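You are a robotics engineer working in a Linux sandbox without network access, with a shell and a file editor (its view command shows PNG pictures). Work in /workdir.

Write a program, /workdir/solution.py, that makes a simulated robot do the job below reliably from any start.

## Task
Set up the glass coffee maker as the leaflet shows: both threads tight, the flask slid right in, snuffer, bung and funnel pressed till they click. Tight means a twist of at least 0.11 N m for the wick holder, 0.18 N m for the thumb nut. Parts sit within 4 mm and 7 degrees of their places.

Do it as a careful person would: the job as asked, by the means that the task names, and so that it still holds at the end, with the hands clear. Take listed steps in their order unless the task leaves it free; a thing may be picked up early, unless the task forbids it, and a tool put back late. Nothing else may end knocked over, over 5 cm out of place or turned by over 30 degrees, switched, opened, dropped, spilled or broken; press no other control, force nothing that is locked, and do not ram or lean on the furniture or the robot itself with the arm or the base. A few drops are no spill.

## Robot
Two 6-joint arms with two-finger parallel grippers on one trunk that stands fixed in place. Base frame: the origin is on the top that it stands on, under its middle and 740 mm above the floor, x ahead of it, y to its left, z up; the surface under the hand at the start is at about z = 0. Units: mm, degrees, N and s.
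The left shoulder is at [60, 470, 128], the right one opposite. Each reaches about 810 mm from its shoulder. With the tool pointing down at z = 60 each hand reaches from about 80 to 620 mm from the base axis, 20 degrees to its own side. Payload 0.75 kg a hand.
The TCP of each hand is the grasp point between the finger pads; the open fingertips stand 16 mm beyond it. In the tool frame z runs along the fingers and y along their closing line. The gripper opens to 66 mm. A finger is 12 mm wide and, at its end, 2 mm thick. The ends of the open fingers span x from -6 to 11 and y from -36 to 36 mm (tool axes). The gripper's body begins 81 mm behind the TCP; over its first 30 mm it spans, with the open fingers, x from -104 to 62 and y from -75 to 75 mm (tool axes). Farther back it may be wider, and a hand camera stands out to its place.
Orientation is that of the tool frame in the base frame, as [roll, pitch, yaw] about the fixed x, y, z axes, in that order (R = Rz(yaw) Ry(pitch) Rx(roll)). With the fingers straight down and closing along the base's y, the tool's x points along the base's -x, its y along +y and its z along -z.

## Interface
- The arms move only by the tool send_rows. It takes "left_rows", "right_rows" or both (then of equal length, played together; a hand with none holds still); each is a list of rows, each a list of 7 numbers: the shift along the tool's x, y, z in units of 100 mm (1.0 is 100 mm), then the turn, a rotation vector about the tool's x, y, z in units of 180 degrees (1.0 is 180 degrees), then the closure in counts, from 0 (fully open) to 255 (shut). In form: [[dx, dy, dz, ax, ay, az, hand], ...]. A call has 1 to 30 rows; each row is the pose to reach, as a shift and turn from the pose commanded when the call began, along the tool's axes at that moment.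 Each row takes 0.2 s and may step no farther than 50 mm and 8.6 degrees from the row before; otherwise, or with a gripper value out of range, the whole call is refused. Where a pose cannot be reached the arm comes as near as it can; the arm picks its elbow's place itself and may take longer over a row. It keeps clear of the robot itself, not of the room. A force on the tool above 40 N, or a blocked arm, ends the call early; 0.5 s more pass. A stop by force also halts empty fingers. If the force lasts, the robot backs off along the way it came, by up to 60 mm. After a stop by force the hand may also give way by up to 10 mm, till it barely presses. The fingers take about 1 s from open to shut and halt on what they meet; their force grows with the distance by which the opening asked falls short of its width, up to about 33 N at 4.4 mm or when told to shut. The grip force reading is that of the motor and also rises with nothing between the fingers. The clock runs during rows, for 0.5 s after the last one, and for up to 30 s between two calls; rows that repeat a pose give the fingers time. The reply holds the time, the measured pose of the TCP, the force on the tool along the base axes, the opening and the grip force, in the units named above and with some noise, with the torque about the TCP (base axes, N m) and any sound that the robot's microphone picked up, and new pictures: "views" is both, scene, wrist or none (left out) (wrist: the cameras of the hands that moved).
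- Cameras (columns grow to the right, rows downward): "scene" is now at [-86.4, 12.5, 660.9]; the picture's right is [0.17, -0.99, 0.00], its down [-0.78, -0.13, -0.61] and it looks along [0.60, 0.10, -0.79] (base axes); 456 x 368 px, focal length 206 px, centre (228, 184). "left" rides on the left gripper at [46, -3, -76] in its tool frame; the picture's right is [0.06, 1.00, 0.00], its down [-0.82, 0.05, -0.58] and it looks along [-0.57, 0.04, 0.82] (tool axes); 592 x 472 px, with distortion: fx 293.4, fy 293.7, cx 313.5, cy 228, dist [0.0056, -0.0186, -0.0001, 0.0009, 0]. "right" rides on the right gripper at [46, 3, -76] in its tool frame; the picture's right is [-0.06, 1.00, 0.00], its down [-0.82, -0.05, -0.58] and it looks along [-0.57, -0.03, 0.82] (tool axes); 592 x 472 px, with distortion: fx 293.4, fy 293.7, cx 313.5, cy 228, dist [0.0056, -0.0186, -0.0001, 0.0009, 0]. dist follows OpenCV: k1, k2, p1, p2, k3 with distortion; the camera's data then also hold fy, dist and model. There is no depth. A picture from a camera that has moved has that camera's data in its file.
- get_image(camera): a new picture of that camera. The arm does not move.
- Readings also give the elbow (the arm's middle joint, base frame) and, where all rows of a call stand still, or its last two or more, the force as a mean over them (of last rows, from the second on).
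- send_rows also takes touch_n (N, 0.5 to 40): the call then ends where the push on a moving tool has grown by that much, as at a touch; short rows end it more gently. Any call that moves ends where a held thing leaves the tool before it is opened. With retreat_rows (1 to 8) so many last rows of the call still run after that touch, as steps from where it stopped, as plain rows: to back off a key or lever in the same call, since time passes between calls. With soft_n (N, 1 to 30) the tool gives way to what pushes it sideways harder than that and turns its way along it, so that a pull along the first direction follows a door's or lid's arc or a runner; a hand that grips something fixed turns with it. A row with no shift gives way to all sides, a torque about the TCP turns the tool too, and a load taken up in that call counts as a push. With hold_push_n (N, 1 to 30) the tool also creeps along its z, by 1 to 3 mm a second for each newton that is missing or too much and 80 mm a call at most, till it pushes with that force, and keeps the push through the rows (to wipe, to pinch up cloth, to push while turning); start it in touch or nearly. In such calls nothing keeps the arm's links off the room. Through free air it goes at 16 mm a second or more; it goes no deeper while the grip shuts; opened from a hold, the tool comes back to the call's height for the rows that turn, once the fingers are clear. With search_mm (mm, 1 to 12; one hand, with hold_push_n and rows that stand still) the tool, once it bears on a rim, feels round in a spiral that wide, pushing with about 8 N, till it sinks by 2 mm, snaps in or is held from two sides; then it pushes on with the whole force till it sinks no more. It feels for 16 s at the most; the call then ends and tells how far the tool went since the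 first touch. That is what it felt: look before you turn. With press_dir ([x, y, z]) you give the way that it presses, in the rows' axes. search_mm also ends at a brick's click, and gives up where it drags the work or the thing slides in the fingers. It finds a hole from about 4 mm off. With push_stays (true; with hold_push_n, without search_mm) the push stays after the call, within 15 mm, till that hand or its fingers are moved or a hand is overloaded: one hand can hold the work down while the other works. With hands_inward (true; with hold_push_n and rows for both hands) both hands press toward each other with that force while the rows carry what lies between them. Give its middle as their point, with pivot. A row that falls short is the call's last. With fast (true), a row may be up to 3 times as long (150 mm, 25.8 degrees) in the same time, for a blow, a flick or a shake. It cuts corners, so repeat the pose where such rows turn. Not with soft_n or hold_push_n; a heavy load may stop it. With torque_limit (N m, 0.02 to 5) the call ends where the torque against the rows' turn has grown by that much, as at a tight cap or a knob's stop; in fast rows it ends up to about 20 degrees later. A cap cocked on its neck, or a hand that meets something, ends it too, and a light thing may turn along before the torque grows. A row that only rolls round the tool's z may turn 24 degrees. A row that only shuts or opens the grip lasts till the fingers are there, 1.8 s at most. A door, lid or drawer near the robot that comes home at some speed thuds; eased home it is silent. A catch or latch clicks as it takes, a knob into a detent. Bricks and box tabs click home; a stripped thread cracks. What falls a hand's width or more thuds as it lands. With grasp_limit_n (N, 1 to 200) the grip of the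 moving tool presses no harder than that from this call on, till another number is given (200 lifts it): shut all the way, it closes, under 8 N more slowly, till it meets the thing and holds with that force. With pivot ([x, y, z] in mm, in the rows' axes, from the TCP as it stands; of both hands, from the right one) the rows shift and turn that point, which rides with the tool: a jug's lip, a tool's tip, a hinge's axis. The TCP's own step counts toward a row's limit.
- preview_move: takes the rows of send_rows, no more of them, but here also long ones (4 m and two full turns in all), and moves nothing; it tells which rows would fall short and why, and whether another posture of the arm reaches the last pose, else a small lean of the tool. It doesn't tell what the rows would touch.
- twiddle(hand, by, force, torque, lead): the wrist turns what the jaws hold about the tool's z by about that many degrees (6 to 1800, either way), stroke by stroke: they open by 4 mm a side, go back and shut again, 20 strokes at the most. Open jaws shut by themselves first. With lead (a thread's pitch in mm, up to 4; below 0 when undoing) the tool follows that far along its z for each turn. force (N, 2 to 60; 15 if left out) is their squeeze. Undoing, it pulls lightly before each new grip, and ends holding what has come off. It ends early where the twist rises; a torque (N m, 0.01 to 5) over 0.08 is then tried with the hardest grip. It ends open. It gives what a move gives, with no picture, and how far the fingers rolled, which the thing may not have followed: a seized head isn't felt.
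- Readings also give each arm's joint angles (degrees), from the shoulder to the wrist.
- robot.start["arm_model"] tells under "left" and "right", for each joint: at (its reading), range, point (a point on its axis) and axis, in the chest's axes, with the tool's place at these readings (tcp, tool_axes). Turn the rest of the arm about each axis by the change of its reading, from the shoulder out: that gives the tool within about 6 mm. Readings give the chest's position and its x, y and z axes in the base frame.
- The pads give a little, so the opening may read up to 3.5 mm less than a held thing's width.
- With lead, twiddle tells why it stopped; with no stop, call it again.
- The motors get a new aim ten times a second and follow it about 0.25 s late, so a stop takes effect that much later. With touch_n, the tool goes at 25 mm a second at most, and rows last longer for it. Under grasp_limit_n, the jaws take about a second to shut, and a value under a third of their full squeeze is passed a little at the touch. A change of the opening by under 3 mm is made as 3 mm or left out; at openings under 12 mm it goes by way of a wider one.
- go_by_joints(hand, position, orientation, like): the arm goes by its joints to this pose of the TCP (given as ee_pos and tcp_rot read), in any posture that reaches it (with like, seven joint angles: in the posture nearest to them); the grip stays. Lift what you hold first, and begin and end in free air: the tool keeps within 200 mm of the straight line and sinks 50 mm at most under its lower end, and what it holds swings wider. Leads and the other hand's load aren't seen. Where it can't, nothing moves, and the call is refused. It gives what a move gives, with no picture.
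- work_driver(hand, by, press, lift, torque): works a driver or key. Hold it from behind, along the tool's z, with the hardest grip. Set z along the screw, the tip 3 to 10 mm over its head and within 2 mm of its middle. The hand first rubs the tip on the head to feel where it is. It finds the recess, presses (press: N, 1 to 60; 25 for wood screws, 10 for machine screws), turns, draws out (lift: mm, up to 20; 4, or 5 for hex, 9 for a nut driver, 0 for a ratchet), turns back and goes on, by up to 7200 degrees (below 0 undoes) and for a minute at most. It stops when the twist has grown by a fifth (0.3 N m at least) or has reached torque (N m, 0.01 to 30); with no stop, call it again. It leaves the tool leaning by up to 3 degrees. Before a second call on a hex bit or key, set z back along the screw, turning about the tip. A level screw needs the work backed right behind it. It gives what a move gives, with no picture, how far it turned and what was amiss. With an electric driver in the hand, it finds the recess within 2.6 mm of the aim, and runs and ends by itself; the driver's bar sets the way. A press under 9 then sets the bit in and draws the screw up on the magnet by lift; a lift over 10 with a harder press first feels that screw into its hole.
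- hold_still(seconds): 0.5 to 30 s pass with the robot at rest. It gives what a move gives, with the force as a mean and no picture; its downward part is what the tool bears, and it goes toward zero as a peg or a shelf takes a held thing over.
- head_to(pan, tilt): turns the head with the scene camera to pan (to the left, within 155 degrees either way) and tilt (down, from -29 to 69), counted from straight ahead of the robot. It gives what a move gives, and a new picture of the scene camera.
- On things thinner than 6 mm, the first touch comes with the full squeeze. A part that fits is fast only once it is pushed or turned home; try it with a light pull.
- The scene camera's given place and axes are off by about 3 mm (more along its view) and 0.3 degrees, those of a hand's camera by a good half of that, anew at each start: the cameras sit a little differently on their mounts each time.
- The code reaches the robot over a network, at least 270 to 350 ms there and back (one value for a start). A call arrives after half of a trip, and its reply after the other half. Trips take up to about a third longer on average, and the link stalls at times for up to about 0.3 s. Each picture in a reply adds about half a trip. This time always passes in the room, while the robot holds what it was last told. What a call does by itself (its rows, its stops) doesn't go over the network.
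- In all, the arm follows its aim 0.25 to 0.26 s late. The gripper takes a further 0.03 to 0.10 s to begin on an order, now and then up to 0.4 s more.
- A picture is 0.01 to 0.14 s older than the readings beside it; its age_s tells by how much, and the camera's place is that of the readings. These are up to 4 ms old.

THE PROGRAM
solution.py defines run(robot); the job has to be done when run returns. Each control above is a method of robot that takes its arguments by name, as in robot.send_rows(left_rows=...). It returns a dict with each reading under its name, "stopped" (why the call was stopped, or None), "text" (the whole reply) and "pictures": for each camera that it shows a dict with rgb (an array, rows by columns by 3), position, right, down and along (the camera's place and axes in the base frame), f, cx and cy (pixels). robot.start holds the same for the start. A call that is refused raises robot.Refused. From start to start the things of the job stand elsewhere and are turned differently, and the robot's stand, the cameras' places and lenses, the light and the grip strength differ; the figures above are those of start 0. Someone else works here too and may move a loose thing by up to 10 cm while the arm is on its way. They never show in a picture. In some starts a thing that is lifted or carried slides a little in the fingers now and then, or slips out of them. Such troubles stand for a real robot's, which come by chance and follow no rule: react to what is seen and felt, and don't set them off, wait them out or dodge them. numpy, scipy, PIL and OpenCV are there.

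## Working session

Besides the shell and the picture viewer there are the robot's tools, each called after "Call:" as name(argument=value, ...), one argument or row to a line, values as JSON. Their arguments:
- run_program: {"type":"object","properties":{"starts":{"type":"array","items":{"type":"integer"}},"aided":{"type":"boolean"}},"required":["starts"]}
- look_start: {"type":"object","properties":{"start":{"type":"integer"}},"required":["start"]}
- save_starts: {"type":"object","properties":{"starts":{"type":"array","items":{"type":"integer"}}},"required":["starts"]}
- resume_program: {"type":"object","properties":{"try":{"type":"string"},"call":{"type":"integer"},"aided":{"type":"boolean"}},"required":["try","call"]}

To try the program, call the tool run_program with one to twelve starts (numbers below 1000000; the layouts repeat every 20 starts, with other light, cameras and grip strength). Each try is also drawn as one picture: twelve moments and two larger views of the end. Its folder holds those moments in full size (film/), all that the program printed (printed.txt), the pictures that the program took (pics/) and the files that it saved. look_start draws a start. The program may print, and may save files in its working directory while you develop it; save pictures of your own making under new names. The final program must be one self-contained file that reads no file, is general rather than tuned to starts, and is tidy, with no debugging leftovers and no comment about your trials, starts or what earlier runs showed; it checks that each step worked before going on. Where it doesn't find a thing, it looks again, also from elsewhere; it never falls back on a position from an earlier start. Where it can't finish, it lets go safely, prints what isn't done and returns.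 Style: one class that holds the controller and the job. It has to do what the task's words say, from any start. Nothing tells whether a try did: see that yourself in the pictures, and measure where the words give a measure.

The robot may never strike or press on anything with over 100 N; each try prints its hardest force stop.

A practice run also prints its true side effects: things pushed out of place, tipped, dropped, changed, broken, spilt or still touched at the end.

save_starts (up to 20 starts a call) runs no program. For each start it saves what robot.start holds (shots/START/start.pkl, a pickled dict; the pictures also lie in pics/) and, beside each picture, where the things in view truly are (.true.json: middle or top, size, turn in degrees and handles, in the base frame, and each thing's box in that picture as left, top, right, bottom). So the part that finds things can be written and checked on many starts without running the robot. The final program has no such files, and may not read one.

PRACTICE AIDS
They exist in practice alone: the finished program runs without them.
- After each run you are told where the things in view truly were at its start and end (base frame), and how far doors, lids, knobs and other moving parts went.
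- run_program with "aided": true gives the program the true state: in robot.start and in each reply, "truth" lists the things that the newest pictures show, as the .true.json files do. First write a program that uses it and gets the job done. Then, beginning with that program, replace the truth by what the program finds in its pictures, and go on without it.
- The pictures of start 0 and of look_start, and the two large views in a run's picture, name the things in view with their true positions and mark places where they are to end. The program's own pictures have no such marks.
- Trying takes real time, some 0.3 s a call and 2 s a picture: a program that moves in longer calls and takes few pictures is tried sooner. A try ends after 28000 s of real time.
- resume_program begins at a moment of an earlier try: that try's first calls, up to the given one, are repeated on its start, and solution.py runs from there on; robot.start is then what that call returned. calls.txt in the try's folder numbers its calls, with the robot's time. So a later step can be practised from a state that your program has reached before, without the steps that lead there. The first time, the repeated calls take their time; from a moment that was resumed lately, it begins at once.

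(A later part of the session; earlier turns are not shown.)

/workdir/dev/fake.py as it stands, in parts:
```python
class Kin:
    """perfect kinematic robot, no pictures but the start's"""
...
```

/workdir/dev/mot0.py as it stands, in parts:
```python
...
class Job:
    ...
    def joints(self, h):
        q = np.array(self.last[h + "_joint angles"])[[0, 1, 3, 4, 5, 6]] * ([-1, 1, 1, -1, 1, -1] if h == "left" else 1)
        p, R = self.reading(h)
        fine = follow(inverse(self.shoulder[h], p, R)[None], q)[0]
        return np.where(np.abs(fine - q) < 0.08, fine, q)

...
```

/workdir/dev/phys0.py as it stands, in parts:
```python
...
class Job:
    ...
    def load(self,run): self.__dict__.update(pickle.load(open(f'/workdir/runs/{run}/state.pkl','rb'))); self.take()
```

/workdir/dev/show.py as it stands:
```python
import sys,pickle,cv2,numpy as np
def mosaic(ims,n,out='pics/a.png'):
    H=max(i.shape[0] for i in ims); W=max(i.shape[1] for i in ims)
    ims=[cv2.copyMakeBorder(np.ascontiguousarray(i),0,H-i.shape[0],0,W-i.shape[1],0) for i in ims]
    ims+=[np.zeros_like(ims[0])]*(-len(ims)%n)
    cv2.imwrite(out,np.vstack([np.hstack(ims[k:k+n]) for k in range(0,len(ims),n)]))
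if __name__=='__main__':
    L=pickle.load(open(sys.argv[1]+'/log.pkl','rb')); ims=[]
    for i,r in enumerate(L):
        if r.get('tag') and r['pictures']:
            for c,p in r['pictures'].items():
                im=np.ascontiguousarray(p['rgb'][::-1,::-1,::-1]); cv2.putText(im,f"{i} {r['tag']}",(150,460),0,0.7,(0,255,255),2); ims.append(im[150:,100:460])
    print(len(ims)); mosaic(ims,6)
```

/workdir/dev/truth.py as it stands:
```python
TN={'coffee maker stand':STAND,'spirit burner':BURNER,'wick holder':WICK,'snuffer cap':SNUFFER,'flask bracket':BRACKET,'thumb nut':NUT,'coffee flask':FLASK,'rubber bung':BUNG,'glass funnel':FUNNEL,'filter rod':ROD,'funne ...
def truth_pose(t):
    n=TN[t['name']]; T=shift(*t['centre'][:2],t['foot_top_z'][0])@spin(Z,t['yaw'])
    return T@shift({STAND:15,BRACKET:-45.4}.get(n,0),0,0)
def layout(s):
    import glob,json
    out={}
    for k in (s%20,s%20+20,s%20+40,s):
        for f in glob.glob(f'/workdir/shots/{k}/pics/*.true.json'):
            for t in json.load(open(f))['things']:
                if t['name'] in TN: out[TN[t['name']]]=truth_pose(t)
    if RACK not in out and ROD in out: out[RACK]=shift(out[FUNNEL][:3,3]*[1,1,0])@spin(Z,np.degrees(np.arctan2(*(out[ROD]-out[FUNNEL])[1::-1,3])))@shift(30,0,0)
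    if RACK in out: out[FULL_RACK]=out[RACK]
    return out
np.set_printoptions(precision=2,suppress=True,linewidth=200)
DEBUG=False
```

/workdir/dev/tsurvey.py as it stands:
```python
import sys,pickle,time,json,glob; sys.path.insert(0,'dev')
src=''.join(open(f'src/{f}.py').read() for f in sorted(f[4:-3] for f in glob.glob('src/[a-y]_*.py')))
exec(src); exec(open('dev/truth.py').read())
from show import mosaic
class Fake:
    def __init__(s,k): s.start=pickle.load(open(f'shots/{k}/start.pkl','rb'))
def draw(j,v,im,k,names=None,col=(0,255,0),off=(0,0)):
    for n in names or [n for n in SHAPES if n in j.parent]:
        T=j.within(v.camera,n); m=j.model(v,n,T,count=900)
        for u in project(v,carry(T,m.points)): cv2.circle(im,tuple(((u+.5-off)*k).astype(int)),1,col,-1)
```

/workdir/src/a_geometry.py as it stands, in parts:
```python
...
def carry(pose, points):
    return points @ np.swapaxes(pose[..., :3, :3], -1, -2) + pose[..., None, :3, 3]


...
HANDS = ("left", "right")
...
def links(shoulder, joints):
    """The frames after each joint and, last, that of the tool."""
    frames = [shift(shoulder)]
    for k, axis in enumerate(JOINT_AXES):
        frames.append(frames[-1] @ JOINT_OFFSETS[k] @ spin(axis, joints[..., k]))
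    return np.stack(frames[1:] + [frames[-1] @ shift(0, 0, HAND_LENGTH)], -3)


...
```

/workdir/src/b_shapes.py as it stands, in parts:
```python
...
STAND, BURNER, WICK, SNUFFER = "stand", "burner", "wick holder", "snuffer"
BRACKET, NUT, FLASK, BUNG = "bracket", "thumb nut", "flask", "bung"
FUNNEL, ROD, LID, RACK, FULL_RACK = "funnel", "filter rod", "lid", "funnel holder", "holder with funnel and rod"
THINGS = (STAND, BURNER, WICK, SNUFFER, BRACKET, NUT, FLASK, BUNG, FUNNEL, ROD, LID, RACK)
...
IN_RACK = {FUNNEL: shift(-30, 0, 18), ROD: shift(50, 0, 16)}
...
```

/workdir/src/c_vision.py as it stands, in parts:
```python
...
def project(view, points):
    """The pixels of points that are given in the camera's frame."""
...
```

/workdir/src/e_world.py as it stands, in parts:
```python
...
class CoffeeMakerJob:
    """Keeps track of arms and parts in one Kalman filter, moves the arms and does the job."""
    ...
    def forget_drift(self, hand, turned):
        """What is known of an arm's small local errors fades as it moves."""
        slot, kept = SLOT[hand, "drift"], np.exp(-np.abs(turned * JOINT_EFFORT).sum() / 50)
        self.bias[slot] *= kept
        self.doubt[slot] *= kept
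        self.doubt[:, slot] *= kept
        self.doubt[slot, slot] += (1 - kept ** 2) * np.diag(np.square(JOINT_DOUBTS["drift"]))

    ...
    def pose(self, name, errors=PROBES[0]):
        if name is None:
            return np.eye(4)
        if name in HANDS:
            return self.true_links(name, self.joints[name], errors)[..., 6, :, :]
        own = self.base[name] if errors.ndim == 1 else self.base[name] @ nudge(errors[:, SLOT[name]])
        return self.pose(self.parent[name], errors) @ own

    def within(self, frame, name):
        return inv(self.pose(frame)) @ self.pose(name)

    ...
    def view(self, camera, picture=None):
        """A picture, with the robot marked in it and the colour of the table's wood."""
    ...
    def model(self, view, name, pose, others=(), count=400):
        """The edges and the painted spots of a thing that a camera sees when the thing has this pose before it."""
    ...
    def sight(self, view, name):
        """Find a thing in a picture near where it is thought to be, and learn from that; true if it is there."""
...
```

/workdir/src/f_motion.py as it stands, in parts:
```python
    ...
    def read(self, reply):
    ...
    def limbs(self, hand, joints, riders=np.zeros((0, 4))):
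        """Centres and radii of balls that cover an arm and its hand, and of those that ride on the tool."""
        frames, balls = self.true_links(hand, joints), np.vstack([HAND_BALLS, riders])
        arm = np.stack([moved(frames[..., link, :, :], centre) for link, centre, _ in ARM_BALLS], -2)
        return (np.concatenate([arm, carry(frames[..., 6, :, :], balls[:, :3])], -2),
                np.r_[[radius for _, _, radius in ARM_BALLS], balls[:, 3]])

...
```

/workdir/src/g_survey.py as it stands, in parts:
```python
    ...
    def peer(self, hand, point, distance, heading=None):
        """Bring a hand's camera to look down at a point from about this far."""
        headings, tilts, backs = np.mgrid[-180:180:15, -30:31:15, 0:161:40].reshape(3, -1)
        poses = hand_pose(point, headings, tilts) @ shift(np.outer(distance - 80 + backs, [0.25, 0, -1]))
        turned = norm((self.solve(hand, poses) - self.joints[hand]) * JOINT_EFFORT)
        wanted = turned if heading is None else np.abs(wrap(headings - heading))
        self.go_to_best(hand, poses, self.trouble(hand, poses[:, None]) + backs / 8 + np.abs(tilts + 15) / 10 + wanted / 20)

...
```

Call:
run_program(
  starts=[1,20,17,9],
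  aided=true,
)

```text
start 1: the program ran to its end; ended at 112 s after 40 calls; force stops 0; side effects: none; picture: runs/037_start1/film.png
truly, at the start (base frame, mm): coffee maker stand middle [221.0, -12.0, 104.0], turned 94.0 degrees; spirit burner middle [297.0, -221.0, 18.0], turned 106.0 degrees; flask bracket middle [101.0, -177.0, 10.0], turned 104.0 degrees; coffee flask middle [233.0, 204.0, 63.0], turned 69.0 degrees; filter rod middle [100.0, 288.0, 75.0], turned 57.0 degrees; funnel lid middle [243.0, 323.0, 17.0], turned 119.0 degrees; wick holder middle [354.0, 8.0, 14.0], turned 67.0 degrees; snuffer cap middle [257.0, -321.0, 9.0], turned 61.0 degrees; thumb nut middle [168.0, -379.0, 12.0], turned 70.0 degrees; rubber bung middle [351.0, 95.0, 12.0], turned 110.0 degrees; glass funnel middle [56.0, 221.0, 127.0], turned 57.0 degrees; funnel holder middle [70.0, 248.0, 65.0], turned 57.0 degrees
truly, at the end (base frame, mm): coffee maker stand middle [221.0, -13.0, 104.0], turned 94.0 degrees; spirit burner middle [297.0, -221.0, 18.0], turned 106.0 degrees; flask bracket middle [101.0, -177.0, 10.0], turned 104.0 degrees; coffee flask middle [233.0, 204.0, 63.0], turned 69.0 degrees; filter rod middle [100.0, 288.0, 75.0], turned 57.0 degrees; funnel lid middle [243.0, 323.0, 17.0], turned 119.0 degrees; wick holder middle [354.0, 8.0, 14.0], turned 67.0 degrees; snuffer cap middle [257.0, -321.0, 9.0], turned 61.0 degrees; thumb nut middle [168.0, -379.0, 12.0], turned 70.0 degrees; rubber bung middle [351.0, 95.0, 12.0], turned 110.0 degrees; glass funnel middle [56.0, 221.0, 127.0], turned 57.0 degrees
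 0.3  0.1] err[-0.6 -2.5 -0. ] tilt 0.1/0
    burner       ok n177 fit0.79 ev40 chi2 d391 mv[-0.6 -3.6 -4.3 -0.6  0.5 -0. ] err[-1.3 -2.1 -0.1] tilt 0.1/0
  look 11 right call 29 t85 wall 59
    stand        ok n37 fit0.60 ev1 chi0 d430 mv[ 0.7  0.6  0.2  0.1 -0.2  0. ] err[-0.7 -2.1 -1. ] tilt 0.1/0 yaw -1.0
    burner       ok n117 fit0.79 ev19 chi3 d304 mv[-0.5 -0.6 -0.5  1.   0.5  0. ] err[-1.6 -2.5 -0.1] tilt 0.0/0
    bracket      ok n21 fit0.87 ev3 chi3 d325 mv[ 0.1  0.7  1.7  0.4 -0.1  0.2] err[-2.4 -1.7 -0.3] tilt 0.3/0 yaw -0.3
  look 12 right call 31 t89 wall 62
    burner       ok n191 fit0.82 ev44 chi2 d360 mv[ 1.1  1.8 -1.9  0.7 -0.9 -0. ] err[-1.9 -2.5 -0.1] tilt 0.0/0
    bracket      ok n114 fit0.81 ev17 chi1 d332 mv[ 1.1  0.5 -0.9 -0.1 -0.1 -0.5] err[-2.8 -1.6 -0.3] tilt 0.3/0 yaw -0.5
  look 13 right call 33 t96 wall 66
    stand        ok n374 fit0.66 ev41 chi2 d215 mv[-0.1 -0.7 -0.4 -0.3  0.1  0.4] err[-1.3 -2.3 -1. ] tilt 0.2/0 yaw -1.0
    bung         ok n186 fit0.75 ev47 chi1 d266 mv[ 0.   0.5 -0.3  0.2 -0.4  0.1] err[-1.  -3.1  0. ] tilt 0.1/0
    bracket      ok n51 fit0.72 ev8 chi1 d325 mv[-0.1  0.6 -0.6  0.5  0.2 -0.2] err[-2.6 -1.6 -0.3] tilt 0.3/0 yaw -0.5
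  look 14 right call 35 t98 wall 69
    stand        ok n337 fit0.64 ev38 chi2 d215 mv[-0.4 -0.1  0.  -0.2  0.1  0.2] err[-1.2 -2.4 -1. ] tilt 0.2/0 yaw -1.0
    bung         ok n187 fit0.77 ev47 chi0 d266 mv[ 0.5  0.2 -0.5  0.3 -0.4 -0.1] err[-0.9 -3.2  0. ] tilt 0.1/0
    bracket      ok n46 fit0.71 ev7 chi1 d326 mv[-0.4  0.9 -0.6  0.4  0.2 -0.1] err[-2.6 -1.6 -0.3] tilt 0.4/0 yaw -0.5
  look 15 right call 37 t101 wall 71
    stand        ok n291 fit0.64 ev32 chi2 d216 mv[-0.2 -0.2 -0.4 -0.1  0.1  0.1] err[-1.2 -2.3 -1. ] tilt 0.2/0 yaw -1.0
    bung         ok n186 fit0.73 ev47 chi0 d266 mv[ 0.1  0.3 -0.1  0.2 -0.3  0.1] err[-0.8 -3.1  0. ] tilt 0.1/0
    bracket      ok n49 fit0.72 ev7 chi2 d325 mv[-0.2  0.5 -0.3  0.5  0.3 -0.2] err[-2.5 -1.6 -0.3] tilt 0.4/0 yaw -0.5
  look 16 right call 39 t104 wall 74
    stand        ok n269 fit0.65 ev29 chi1 d215 mv[ 0.1  0.2 -0.3 -0.1 -0.   0. ] err[-1.2 -2.3 -1. ] tilt 0.2/0 yaw -1.0
    bung         ok n187 fit0.75 ev48 chi0 d266 mv[ 0.1  0.3 -0.2  0.3 -0.3  0.1] err[-0.8 -3.1  0. ] tilt 0.2/0
    bracket      ok n47 fit0.70 ev7 chi1 d325 mv[-0.1  0.4 -0.1  0.4  0.3  0. ] err[-2.6 -1.6 -0.4] tilt 0.5/0 yaw -0.5
right [ 0.69  0.45  0.16 -3.79  1.55 -0.63] [0.22 0.39 0.51 0.16 0.43 0.27]
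end 1798356390.3426793 21.580202084 202780

start 20: the program ran to its end; ended at 108 s after 39 calls; force stops 0; side effects: none; picture: runs/037_start20/film.png
truly, at the start (base frame, mm): coffee maker stand middle [453.0, 55.0, 104.0], turned 81.0 degrees; spirit burner middle [502.0, -86.0, 18.0], turned 71.0 degrees; flask bracket middle [481.0, -243.0, 10.0], turned 75.0 degrees; coffee flask middle [527.0, 266.0, 63.0], turned 58.0 degrees; filter rod middle [384.0, 361.0, 75.0], turned 69.0 degrees; funnel lid middle [590.0, 402.0, 17.0], turned 74.0 degrees; wick holder middle [579.0, -5.0, 14.0], turned 120.0 degrees; snuffer cap middle [588.0, -217.0, 9.0], turned 84.0 degrees; thumb nut middle [452.0, -352.0, 12.0], turned 68.0 degrees; rubber bung middle [569.0, 77.0, 12.0], turned 67.0 degrees; glass funnel middle [355.0, 286.0, 127.0], turned 69.0 degrees; leaflet middle [174.0, -92.0, 133.0], turned 92.0 degrees; funnel holder middle [362.0, 315.0, 65.0], turned 69.0 degrees
truly, at the end (base frame, mm): coffee maker stand middle [469.0, 132.0, 104.0], turned 90.0 degrees; spirit burner middle [502.0, -86.0, 18.0], turned 71.0 degrees; flask bracket middle [481.0, -243.0, 10.0], turned 75.0 degrees; coffee flask middle [527.0, 266.0, 63.0], turned 58.0 degrees; filter rod middle [384.0, 361.0, 75.0], turned 69.0 degrees; funnel lid middle [590.0, 402.0, 17.0], turned 74.0 degrees; wick holder middle [579.0, -5.0, 14.0], turned 120.0 degrees; snuffer cap middle [588.0, -217.0, 9.0], turned 84.0 degrees; thumb nut middle [452.0, -352.0, 12.0], turned 68.0 degrees; rubber bung middle [569.0, 77.0, 12.0], turned 67.0 degrees; glass funnel middle [355.0, 286.0, 127.0], turned 69.0 degrees; funnel holder middle [362.0, 315.0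, 65.0], turned 69.0 degrees
19.3 -10.1  -0.1   0.    0.4  -0.1] err[-1.9 -1.1  0. ] tilt 0.0/0
  look 11 right call 28 t84 wall 60
    burner       NO n14 fit0.02 ev-2 chi4 d312 mv[ 8.7 19.2  0.3  0.6 -1.   0.1] err[-1.9 -1.1  0. ] tilt 0.0/0
  look 12 right call 30 t89 wall 63
    stand        NO n280 fit0.24 ev-8 chi10 d553 mv[25.3 -2.  -4.3 -1.  -0.7  2.3] err[-12.2 -73.7  -1.2] tilt 0.0/0 yaw -7.1
    bung         NO n26 fit0.37 ev-2 chi3 d544 mv[13.6 -6.2 -1.  -0.7 -1.3 -1. ] err[-7.1  3.7  0. ] tilt 0.1/0
    burner       NO n161 fit0.22 ev-9 chi4 d417 mv[-7.3 13.7 -3.1  1.   2.2  0.8] err[-1.9 -1.1  0. ] tilt 0.0/0
  look 13 right call 32 t94 wall 66
    stand        NO n400 fit0.21 ev-9 chi4 d296 mv[-4.1 -0.4 -1.1 -0.3 -0.8 -0.3] err[-12.2 -73.7  -1.2] tilt 0.0/0 yaw -7.1
    lid          ok n112 fit0.50 ev13 chi20 d607 mv[ 8.4  6.9 15.   0.7 -0.6  0.8] err[9.2 3.7 0. ] tilt 0.0/0
    bung         NO n93 fit0.23 ev-11 chi3 d321 mv[ 1.4  1.9  0.1 -0.4 -0.3  0.2] err[-7.4  8.  -0. ] tilt 0.1/0
    flask        NO n267 fit0.26 ev-6 chi14 d454 mv[14.5 -9.5 -5.5  0.1 -0.3 -0.5] err[-1.6 -2.5 -0.5] tilt 0.0/0
  look 14 right call 34 t97 wall 69
    stand        NO n394 fit0.19 ev-8 chi1 d291 mv[ 0.2  0.6 -1.9  0.2 -0.4  1.4] err[-12.2 -73.7  -1.2] tilt 0.0/0 yaw -7.1
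    lid          ok n49 fit0.44 ev14 chi1 d602 mv[ 0.3  0.9 -0.8 -0.4 -0.3 -0.1] err[9.1 4.2 0. ] tilt 0.1/0
    bung         NO n115 fit0.18 ev-13 chi5 d326 mv[ 1.   7.5 -3.4 -0.2  0.3  0.1] err[-7.5  7.6 -0. ] tilt 0.1/0
    flask        NO n160 fit0.25 ev-2 chi12 d448 mv[ 12.7 -14.6  -4.    0.2   0.1  -0.4] err[-1.6 -2.5 -0.5] tilt 0.0/0
  look 15 right call 36 t100 wall 71
    stand        NO n326 fit0.19 ev-6 chi3 d287 mv[-5.3  3.9 -2.  -0.4 -0.  -2.3] err[-12.2 -73.7  -1.2] tilt 0.0/0 yaw -7.1
    bung         NO n157 fit0.21 ev-17 chi6 d327 mv[-0.2  8.1 -5.5  0.2  0.9 -0.1] err[-7.5  7.6 -0. ] tilt 0.1/0
    flask        NO n20 fit0.20 ev-1 chi2 d456 mv[12.1 -3.2 -0.4  0.1  0.1 -0.3] err[-1.6 -2.5 -0.5] tilt 0.0/0
  look 16 right call 38 t102 wall 73
    stand        NO n255 fit0.23 ev-4 chi7 d294 mv[ 3.9  0.8 -2.8 -0.9  0.2  3.9] err[-12.2 -73.7  -1.2] tilt 0.0/0 yaw -7.1
    bung         NO n164 fit0.19 ev-20 chi2 d324 mv[ 0.6  4.8 -4.   0.7  0.5 -0.1] err[-7.5  7.6 -0. ] tilt 0.1/0
    burner       NO n18 fit0.05 ev-2 chi0 d205 mv[-0.8  0.4 -0.   0.   0.  -0. ] err[-1.9 -1.1 -0. ] tilt 0.0/0
right [-2.35  1.95  1.04 -7.31  1.61  3.63] [0.56 0.72 0.93 0.71 0.92 0.87]
end 1798356390.0967455 22.371057154 211380

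start 17: the program ran to its end; ended at 35 s after 11 calls; force stops 0; side effects: none; picture: runs/037_start17/film.png
truly, at the start (base frame, mm): coffee maker stand middle [205.0, -12.0, 104.0], turned -130.0 degrees; spirit burner middle [-26.0, 125.0, 18.0], turned -89.0 degrees; flask bracket middle [151.0, 172.0, 10.0], turned -62.0 degrees; coffee flask middle [112.0, -210.0, 63.0], turned -106.0 degrees; filter rod middle [278.0, -371.0, 75.0], turned -123.0 degrees; funnel lid middle [9.0, -322.0, 17.0], turned -107.0 degrees; wick holder middle [44.0, 101.0, 14.0], turned -114.0 degrees; snuffer cap middle [15.0, 208.0, 9.0], turned -71.0 degrees; thumb nut middle [110.0, 301.0, 12.0], turned -63.0 degrees; rubber bung middle [49.0, -94.0, 12.0], turned -108.0 degrees; glass funnel middle [321.0, -304.0, 127.0], turned -123.0 degrees; leaflet middle [499.0, 55.0, 133.0], turned -98.0 degrees; funnel holder middle [308.0, -331.0, 65.0], turned -123.0 degrees
truly, at the end (base frame, mm): coffee maker stand middle [205.0, -12.0, 104.0], turned -130.0 degrees; spirit burner middle [-26.0, 125.0, 18.0], turned -89.0 degrees; flask bracket middle [151.0, 172.0, 10.0], turned -62.0 degrees; coffee flask middle [112.0, -210.0, 63.0], turned -106.0 degrees; filter rod middle [278.0, -371.0, 75.0], turned -123.0 degrees; funnel lid middle [9.0, -322.0, 17.0], turned -107.0 degrees; wick holder middle [44.0, 101.0, 14.0], turned -114.0 degrees; snuffer cap middle [15.0, 208.0, 9.0], turned -71.0 degrees; thumb nut middle [110.0, 301.0, 12.0], turned -63.0 degrees; rubber bung middle [49.0, -94.0, 12.0], turned -108.0 degrees; glass funnel middle [321.0, -304.0, 127.0], turned -123.0 degrees; funnel holder middle [308.0, -331.0, 65.0], turned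 -123.0 degrees
 'filter rod': 'err[ 0.   0.5 -0.5] tilt 0.0/0', 'lid': 'err[-0.9  1.  -0. ] tilt 0.0/0', 'funnel holder': 'err[-3.8  3.1 -0. ] tilt 0.0/0 yaw 1.4'}
  look 1 left call 6 t21 wall 18
    stand        ok n400 fit0.74 ev41 chi0 d315 mv[ 7.   2.4  4.5  0.6 -0.8  0.2] err[-0.6 -0.6 -1.2] tilt 0.0/0 yaw 0.6
    bracket      ok n29 fit0.86 ev3 chi0 d406 mv[-1.7 -1.4  0.  -0.   0.   1.7] err[-0.3  0.9  0. ] tilt 0.0/0 yaw -1.2
  look 2 left call 8 t26 wall 22
    stand        ok n312 fit0.74 ev33 chi2 d356 mv[-0.3 -2.  -2.2 -0.  -0.2 -0.3] err[-0.4 -1.1 -1.3] tilt 0.0/0 yaw 0.1
    bung         ok n21 fit0.52 ev3 chi0 d349 mv[ 4.5 -3.6  0.3 -0.1 -0.3  0.4] err[ 1.2 -2.2  0. ] tilt 0.0/0
    bracket      ok n178 fit0.90 ev27 chi2 d325 mv[ 0.7 -2.8 -0.7  0.1  0.1  1.3] err[-1.9  0.3 -0. ] tilt 0.0/0 yaw -0.0
  look 3 left call 10 t30 wall 25
    stand        ok n381 fit0.78 ev39 chi1 d422 mv[ 0.2 -0.9 -0.4 -0.1 -0.   0.3] err[-1.8 -0.8 -1.2] tilt 0.1/0 yaw 0.1
    bracket      ok n344 fit0.79 ev40 chi0 d312 mv[ 0.1  0.6 -0.5  0.2  0.1 -0.1] err[-2.   0.2 -0.1] tilt 0.1/0 yaw -0.1
   ~ 34.6 the left upper arm leant on something, up to 46 N hardest press of base, trunk or arm so far: 45 N stops so far: 1 stopped in row 11 (left hand): the arm was blocked (upper arm on something outside); the commanded pose is now the measured one
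Traceback (most recent call last):
  File "solution.py", line 1144, in run
    j.peer(h,np.array(j.truth[n]['centre'])*[1,1,.5],260); j.look(h,big)
    ~~~~~~^^^^^^^^^^^^^^^^^^^^^^^^^^^^^^^^^^^^^^^^^^^^^^^
  File "solution.py", line 1084, in peer
    self.go_to_best(hand, poses, self.trouble(hand, poses[:, None]) + backs / 8 + np.abs(tilts + 15) / 10 + wanted / 20)
    ~~~~~~~~~~~~~~~^^^^^^^^^^^^^^^^^^^^^^^^^^^^^^^^^^^^^^^^^^^^^^^^^^^^^^^^^^^^^^^^^^^^^^^^^^^^^^^^^^^^^^^^^^^^^^^^^^^^^
  File "solution.py", line 1060, in go_to_best
    self.follow(hand, way)
    ~~~~~~~~~~~^^^^^^^^^^^
  File "solution.py", line 948, in follow
    self.drive(hand, np.stack([np.interp(marks, gone, angles) for angles in path.T], -1))
    ~~~~~~~~~~^^^^^^^^^^^^^^^^^^^^^^^^^^^^^^^^^^^^^^^^^^^^^^^^^^^^^^^^^^^^^^^^^^^^^^^^^^^
  File "solution.py", line 914, in drive
    raise RuntimeError(f"the {hand} arm was stopped: {self.reply['stopped'] or 'out of reach'}")
RuntimeError: the left arm was stopped: stopped in row 11 (left hand): the arm was blocked (upper arm on something outside); the commanded pose is now the measured one
end 1798356341.5799918 9.081676181 197400

start 9: the program ran to its end; ended at 107 s after 40 calls; force stops 0; side effects: none; picture: runs/037_start9/film.png
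truly, at the start (base frame, mm): coffee maker stand middle [201.0, -10.0, 104.0], turned 83.0 degrees; spirit burner middle [309.0, -216.0, 18.0], turned 76.0 degrees; flask bracket middle [193.0, -228.0, 10.0], turned 71.0 degrees; coffee flask middle [231.0, 193.0, 63.0], turned 110.0 degrees; filter rod middle [34.0, 308.0, 75.0], turned 109.0 degrees; funnel lid middle [360.0, 212.0, 17.0], turned 86.0 degrees; wick holder middle [346.0, -16.0, 14.0], turned 82.0 degrees; snuffer cap middle [369.0, -272.0, 9.0], turned 96.0 degrees; thumb nut middle [175.0, -351.0, 12.0], turned 92.0 degrees; rubber bung middle [341.0, 62.0, 12.0], turned 70.0 degrees; glass funnel middle [60.0, 233.0, 127.0], turned 109.0 degrees; funnel holder middle [46.0, 260.0, 65.0], turned 109.0 degrees
truly, at the end (base frame, mm): coffee maker stand middle [201.0, -10.0, 104.0], turned 83.0 degrees; spirit burner middle [309.0, -216.0, 18.0], turned 76.0 degrees; flask bracket middle [193.0, -228.0, 10.0], turned 71.0 degrees; coffee flask middle [231.0, 193.0, 63.0], turned 110.0 degrees; filter rod middle [34.0, 308.0, 75.0], turned 109.0 degrees; funnel lid middle [360.0, 212.0, 17.0], turned 86.0 degrees; wick holder middle [346.0, -16.0, 14.0], turned 82.0 degrees; thumb nut middle [175.0, -351.0, 12.0], turned 92.0 degrees; rubber bung middle [341.0, 62.0, 12.0], turned 70.0 degrees; glass funnel middle [60.0, 233.0, 127.0], turned 109.0 degrees
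.2  0. ] err[-1.1 -0.3 -0. ] tilt 0.1/0
    flask        ok n70 fit0.45 ev8 chi4 d362 mv[-1.5 -0.4  0.3 -0.2  0.6  0.2] err[ 2.9 -1.4 -0.7] tilt 0.3/0
    bracket      ok n35 fit0.82 ev5 chi0 d431 mv[-0.8 -0.2 -0.9 -0.1 -0.  -0. ] err[-1.2 -0.4 -0.1] tilt 0.1/0 yaw -0.8
  look 10 right call 27 t76 wall 52
    stand        ok n333 fit0.73 ev40 chi4 d322 mv[ 1.  -0.5 -2.2 -0.1 -0.1 -0.3] err[ 2.1 -1.1 -1.1] tilt 0.1/0 yaw -0.7
    bung         ok n157 fit0.71 ev49 chi2 d296 mv[-0.9  0.8 -1.3  0.5  0.2  0.2] err[ 2.6 -1.8 -0. ] tilt 0.0/0
    burner       ok n190 fit0.79 ev42 chi3 d370 mv[-0.6 -3.7 -3.8 -1.1  0.4 -0.1] err[ 0.2 -0.8 -0.1] tilt 0.1/0
  look 11 right call 29 t81 wall 56
    burner       ok n243 fit0.66 ev38 chi2 d291 mv[-0.1 -1.2 -2.9  0.4 -0.3  0. ] err[ 0.  -1.1 -0.1] tilt 0.1/0
  look 12 right call 31 t85 wall 58
    burner       ok n169 fit0.80 ev36 chi3 d357 mv[ 1.7 -0.1 -5.2  0.6 -0.7 -0.1] err[ 1.1 -0.9 -0.1] tilt 0.1/0
    bracket      ok n113 fit0.67 ev7 chi1 d299 mv[ 0.  -0.8  1.1  0.2 -0.   0.3] err[ 1.  -0.7 -0. ] tilt 0.1/0 yaw -0.4
  look 13 right call 33 t92 wall 62
    stand        ok n369 fit0.66 ev42 chi4 d216 mv[-0.8  1.7  1.1  0.1 -0.3 -0.5] err[ 2.9 -1.1 -1. ] tilt 0.1/0 yaw -0.6
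    bung         ok n186 fit0.74 ev48 chi0 d264 mv[ 0.5  0.5 -1.2  0.1 -0.1  0.1] err[ 3.  -1.6 -0. ] tilt 0.0/0
    flask        ok n52 fit0.44 ev5 chi5 d302 mv[ 1.4  0.8 -1.1 -0.1 -0.1 -0.2] err[ 3.3 -1.3 -0.7] tilt 0.3/0
  look 14 right call 35 t95 wall 65
    stand        ok n335 fit0.68 ev37 chi2 d215 mv[ 0.4 -0.2  0.4 -0.1 -0.3  0.1] err[ 2.7 -1.  -1. ] tilt 0.1/0 yaw -0.6
    bung         ok n186 fit0.73 ev48 chi4 d263 mv[ 0.5  1.  -0.4  0.2 -0.2  0.3] err[ 2.8 -1.2 -0. ] tilt 0.1/0
  look 15 right call 37 t98 wall 67
    stand        ok n292 fit0.65 ev32 chi1 d216 mv[ 0.3 -0.2  0.1  0.  -0.1 -0.1] err[ 2.7 -0.9 -1. ] tilt 0.1/0 yaw -0.6
    bung         ok n186 fit0.74 ev49 chi3 d263 mv[ 0.6  0.9 -0.7  0.3 -0.2  0.3] err[ 2.8 -1.1 -0. ] tilt 0.1/0
  look 16 right call 39 t100 wall 69
    stand        ok n286 fit0.66 ev29 chi1 d216 mv[ 0.1  0.1  0.1  0.1 -0.1 -0.1] err[ 2.7 -0.9 -1. ] tilt 0.1/0 yaw -0.6
    lid          NO n11 fit0.77 ev2 chi3 d348 mv[ 0.5  2.1 -1.3  0.   0.   0.2] err[ 3.7 -1.5  0.2] tilt 0.0/0
    bung         ok n189 fit0.73 ev49 chi2 d263 mv[ 0.4  0.8 -0.8  0.2 -0.1  0.2] err[ 2.8 -1.1 -0. ] tilt 0.1/0
right [-0.07  0.21  0.2  -0.3  -0.64 -1.56] [0.22 0.43 0.54 0.16 0.43 0.26]
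end 1798356386.0968368 19.990146833 202612
```

View /workdir/runs/037_start17/film.png

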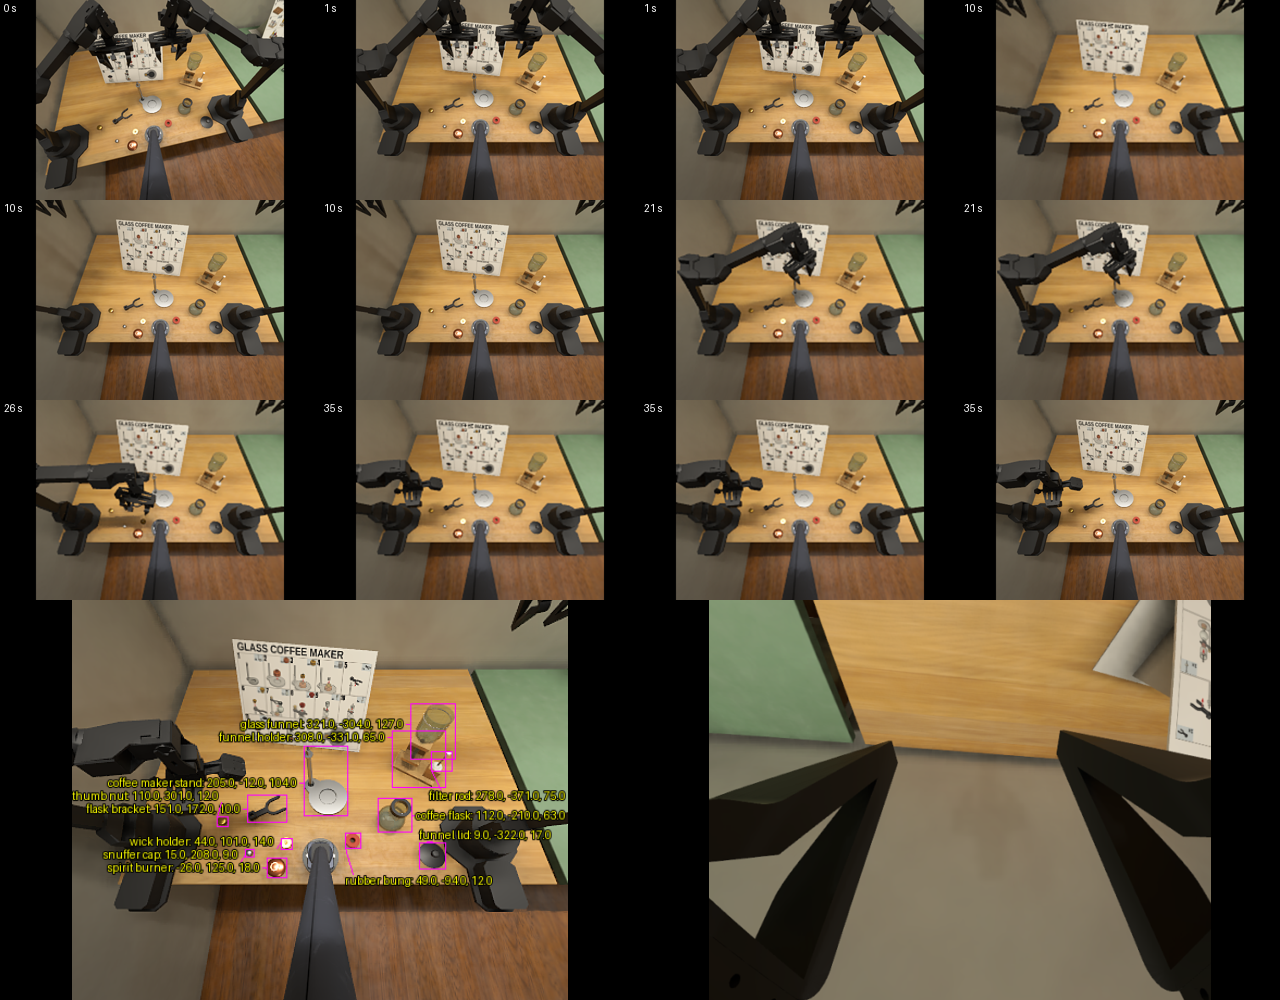

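```bash
cd /workdir; ls runs/037_start17 runs/037_start17/pics; tail -3 runs/037_start17/calls.txt | cut -c1-400; head -24 runs/037_start20/printed.txt | cut -c1-170;  grep -A12 "look 9 " runs/037_start20/printed.txt | cut -c1-170
```

```text
runs/037_start17:
calls.txt
film
film.png
looks.pkl
pics
printed.txt
solution.py

runs/037_start17/pics:
000_left.json
000_left.png
000_right.json
000_right.png
000_scene.json
000_scene.png
001_scene.json
001_scene.png
005_scene.json
005_scene.png
008_left.json
008_left.png
011_left.json
011_left.png
013_left.json
013_left.png
9 30.2 s send_rows
10 30.5 s get_image
11 34.6 s send_rows
pid 5108 1798356314.1147056
  look 0 scene call 4 t10 wall 4
{'stand': 'err[-1.3 -2.1 -1.3] tilt 0.0/0 yaw -0.3', 'burner': 'err[-1.9 -1.1  0. ] tilt 0.0/0', 'bracket': 'err[-346.4    1.9    0. ] tilt 0.0/0 yaw -85.0', 'flask': 'er
  look 1 left call 6 t22 wall 19
    stand        ok n376 fit0.49 ev27 chi13 d339 mv[86.5 -7.5 -1.4  1.  -8.   7.4] err[-12.2 -73.7  -1.2] tilt 0.0/0 yaw -7.1
    burner       NO n127 fit0.06 ev-10 chi7 d363 mv[  5.9 -20.8  -0.2  -0.1  -0.2   0.1] err[-1.9 -1.1  0. ] tilt 0.0/0
    flask        NO n29 fit0.28 ev1 chi5 d436 mv[18.2 11.   0.3  0.1 -0.  -1.4] err[-1.6 -2.5 -0.5] tilt 0.0/0
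  look 2 left call 8 t28 wall 23
    stand        NO n174 fit0.10 ev4 chi1 d416 mv[ 1.5 -5.9  1.  -0.2 -0.1  0.1] err[-12.2 -73.7  -1.2] tilt 0.0/0 yaw -7.1
    lid          NO n27 fit0.23 ev3 chi17 d364 mv[ 21.7 -53.5   5.9  -4.2  -1.   -6. ] err[ 0.5 -3.6  0. ] tilt 0.0/0
    flask        NO n35 fit0.28 ev1 chi2 d336 mv[-3.8 -4.7  3.9 -1.9  0.2 -1.6] err[-1.6 -2.5 -0.5] tilt 0.0/0
  look 3 left call 10 t35 wall 27
    lid          NO n113 fit0.12 ev-11 chi6 d289 mv[  7.6 -21.6   0.4  -0.2  -0.1  -0.9] err[ 0.5 -3.6  0. ] tilt 0.0/0
    flask        NO n226 fit0.10 ev-3 chi3 d332 mv[-16.1  -7.2  -0.6  -0.2   0.2  -2.1] err[-1.6 -2.5 -0.5] tilt 0.0/0
  look 4 left call 12 t40 wall 30
    stand        NO n279 fit0.17 ev11 chi10 d310 mv[ 4.1 -0.5 -6.  -0.2 -0.9 -0.2] err[-12.2 -73.7  -1.2] tilt 0.0/0 yaw -7.1
    lid          NO n108 fit0.10 ev-8 chi1 d392 mv[ 8.6 -1.5 -0.4 -0.1 -0.1 -1.1] err[ 0.5 -3.6  0. ] tilt 0.0/0
    bung         NO n164 fit0.12 ev-12 chi4 d288 mv[-15.1   5.7  -1.    0.1   0.3  -1.2] err[-1.9 -2.1  0. ] tilt 0.0/0
    burner       NO n18 fit0.04 ev-2 chi2 d364 mv[12.1 -9.   0.6 -0.1  0.2  1.8] err[-1.9 -1.1  0. ] tilt 0.0/0
    flask        NO n308 fit0.16 ev-4 chi8 d322 mv[-13.5  12.4   0.7   1.2   0.4   1.6] err[-1.6 -2.5 -0.5] tilt 0.0/0
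  look 5 left call 15 t52 wall 37
    stand        NO n356 fit0.22 ev16 chi4 d213 mv[ 5.  -1.5 -0.8 -0.6  0.   0.6] err[-12.2 -73.7  -1.2] tilt 0.0/0 yaw -7.1
    bung         NO n44 fit0.02 ev-4 chi18 d209 mv[30.8 39.8 -3.2  1.4 -0.7  5.7] err[-1.9 -2.1  0. ] tilt 0.0/0
    burner       NO n20 fit0.26 ev0 chi1 d322 mv[16.7 -0.2 -1.5  0.3 -0.4  2. ] err[-1.9 -1.1  0. ] tilt 0.0/0
  look 9 right call 24 t71 wall 50
    stand        NO n400 fit0.34 ev12 chi8 d347 mv[40.8 -4.5  2.8 -0.9 -3.6  1.7] err[-12.2 -73.7  -1.2] tilt 0.0/0 yaw -7.1
    lid          ok n110 fit0.50 ev27 chi15 d657 mv[-43.6  76.2 103.5   8.2  -2.3   4. ] err[-1.2  1.9  0. ] tilt 0.0/0
    bung         NO n141 fit0.31 ev-8 chi4 d372 mv[13.2  3.7  2.1  0.2  0.2  0.4] err[-1.9 -2.1  0. ] tilt 0.0/0
    burner       NO n289 fit0.20 ev-10 chi5 d238 mv[ 8.5  2.6  7.3 -0.5 -2.3  0.8] err[-1.9 -1.1  0. ] tilt 0.0/0
    flask        NO n142 fit0.14 ev-15 chi7 d494 mv[ 12.7 -12.4   6.8  -0.7   0.8  -0.7] err[-1.6 -2.5 -0.5] tilt 0.0/0
  look 10 right call 26 t76 wall 55
    stand        NO n285 fit0.19 ev3 chi10 d320 mv[-14.7 -22.3 -13.   -2.4   0.4   2.7] err[-12.2 -73.7  -1.2] tilt 0.0/0 yaw -7.1
    lid          ok n49 fit0.41 ev3 chi4 d639 mv[-3.3  7.3  7.7  0.7  1.9 -1.3] err[-2.6  2.3  0. ] tilt 0.0/0
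    bung         ok n136 fit0.44 ev-6 chi5 d346 mv[-8.9  9.5 -0.2 -1.9  1.   0.3] err[-7.1  3.7  0. ] tilt 0.1/0
    burner       NO n144 fit0.17 ev-3 chi8 d212 mv[-19.3 -10.1  -0.1   0.    0.4  -0.1] err[-1.9 -1.1  0. ] tilt 0.0/0
  look 11 right call 28 t84 wall 60
    burner       NO n14 fit0.02 ev-2 chi4 d312 mv[ 8.7 19.2  0.3  0.6 -1.   0.1] err[-1.9 -1.1  0. ] tilt 0.0/0
```

```bash
cd /workdir; cat > dev/off.py <<'EOF'
exec(open('dev/tsurvey.py').read())
import copy
def looks(run):
    f=open(glob.glob(f'runs/{run}*/looks.pkl')[0],'rb'); out=[]
    while True:
        try: out.append(pickle.load(f))
        except (EOFError,pickle.UnpicklingError): return out
def restore(l,j=None):
    if j is None: j=CoffeeMakerJob(Fake(1)); j.__dict__.update(copy.deepcopy(l['state']))
    else:
        for h in HANDS: j.forget_drift(h,l['state']['joints'][h]-j.joints[h])
        for k in ('joints','gap'): setattr(j,k,copy.deepcopy(l['state'][k]))
    p={**l['picture'],'rgb':cv2.imdecode(l['picture']['rgb'],1)}
    return j,j.view(l['camera'],p),np.ascontiguousarray(p['rgb'][...,::-1])
EOF
cat > /tmp/w.py <<'EOF'
exec(open('dev/off.py').read()); exec(open('dev/fake.py').read())
L=looks('037_start17'); j,v,im=restore(L[0])
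C=j.pose(v.camera)
for u in ((129,276),(104,367),(113,66),(85,150)):
    d=C[:3,:3]@np.r_[(np.array(u)-v.centre)/v.focal,1]; print(u,[(C[:3,3]+d*(z-C[2,3])/d[2]).round() for z in(-740,0)])
j,v,im=restore(L[3]); r=Kin(17); j.robot=r
for h in HANDS: r.q[h]=j.joints[h].copy(); r.cmd[h]=links(r.sh[h],j.order[h])[6]; T=j.read_tool[h]; r.r[h+'_ee_pos']=T[:3,3]; r.r[h+'_tcp_rot']=Rotation.from_matrix(T[:3,:3]).as_euler('xyz',degrees=True)
def drive(h,path):
    for k,q in enumerate(path): c,rad=j.limbs(h,q); print(k+1,q.round(),(c[:,1]+rad).max().round())
j.drive=drive; j.peer('left',np.array([110,301,6.]),260)
EOF
python3 /tmp/w.py
```

```text
(129, 276) [array([-121.,  625., -740.]), array([-110.,  291.,    0.])]
(104, 367) [array([-568.,  671., -740.]), array([-318.,  312.,    0.])]
(113, 66) [array([1847., 1184., -740.]), array([806., 551.,   0.])]
(85, 150) [array([ 821., 1176., -740.]), array([328., 547.,   0.])]
1 [-89. -12. 110. -11.  92. -43.] 570.0
2 [-87. -13. 111. -10.  93. -37.] 576.0
3 [-85. -14. 112.  -8.  94. -31.] 582.0
4 [-83. -16. 114.  -7.  95. -25.] 589.0
5 [-80. -17. 115.  -6.  95. -19.] 597.0
6 [-78. -19. 117.  -4.  96. -14.] 605.0
7 [-77. -21. 118.  -3.  97.  -8.] 613.0
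8 [-75. -22. 120.  -1.  97.  -4.] 620.0
9 [-74. -23. 120.  -1.  97.  -1.] 625.0
10 [-74. -24. 121.  -0.  97.   1.] 627.0
```

```bash
cd /workdir
cat > /tmp/w.py <<'EOF'
exec(open('dev/off.py').read())
ims=[]
for run,ks in (('037_start1',(2,3,4,10,11,12)),('037_start9',(2,3,11))):
    L=looks(run)
    for k in ks:
        j,v,im=restore(L[k]); print(k,[n for n in (STAND,LID,BUNG,BURNER,FLASK,BRACKET) if j.sight(v,n)])
        for n in IN_RACK: pass
        im[v.cover<1000]//=2
        for n in [n for n in THINGS if n in j.parent]:
            T=j.within(v.camera,n); m=j.model(v,n,T,count=300)
            for u in project(v,carry(T,m.points)).round().astype(int):
                if 0<=u[0]<592 and 0<=u[1]<472: im[u[1],u[0]]=(0,255,0)
        ims.append(im[::-1,::-1])
mosaic(ims,3)
EOF
python3 /tmp/w.py
```

```text
Traceback (most recent call last):
  File "/tmp/w.py", line 6, in <module>
    j,v,im=restore(L[k]); print(k,[n for n in (STAND,LID,BUNG,BURNER,FLASK,BRACKET) if j.sight(v,n)])
                                                                                       ~~~~~~~^^^^^
  File "<string>", line 748, in sight
  File "<string>", line 666, in relation
  File "<string>", line 658, in pose
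KeyError: 'burner'
```

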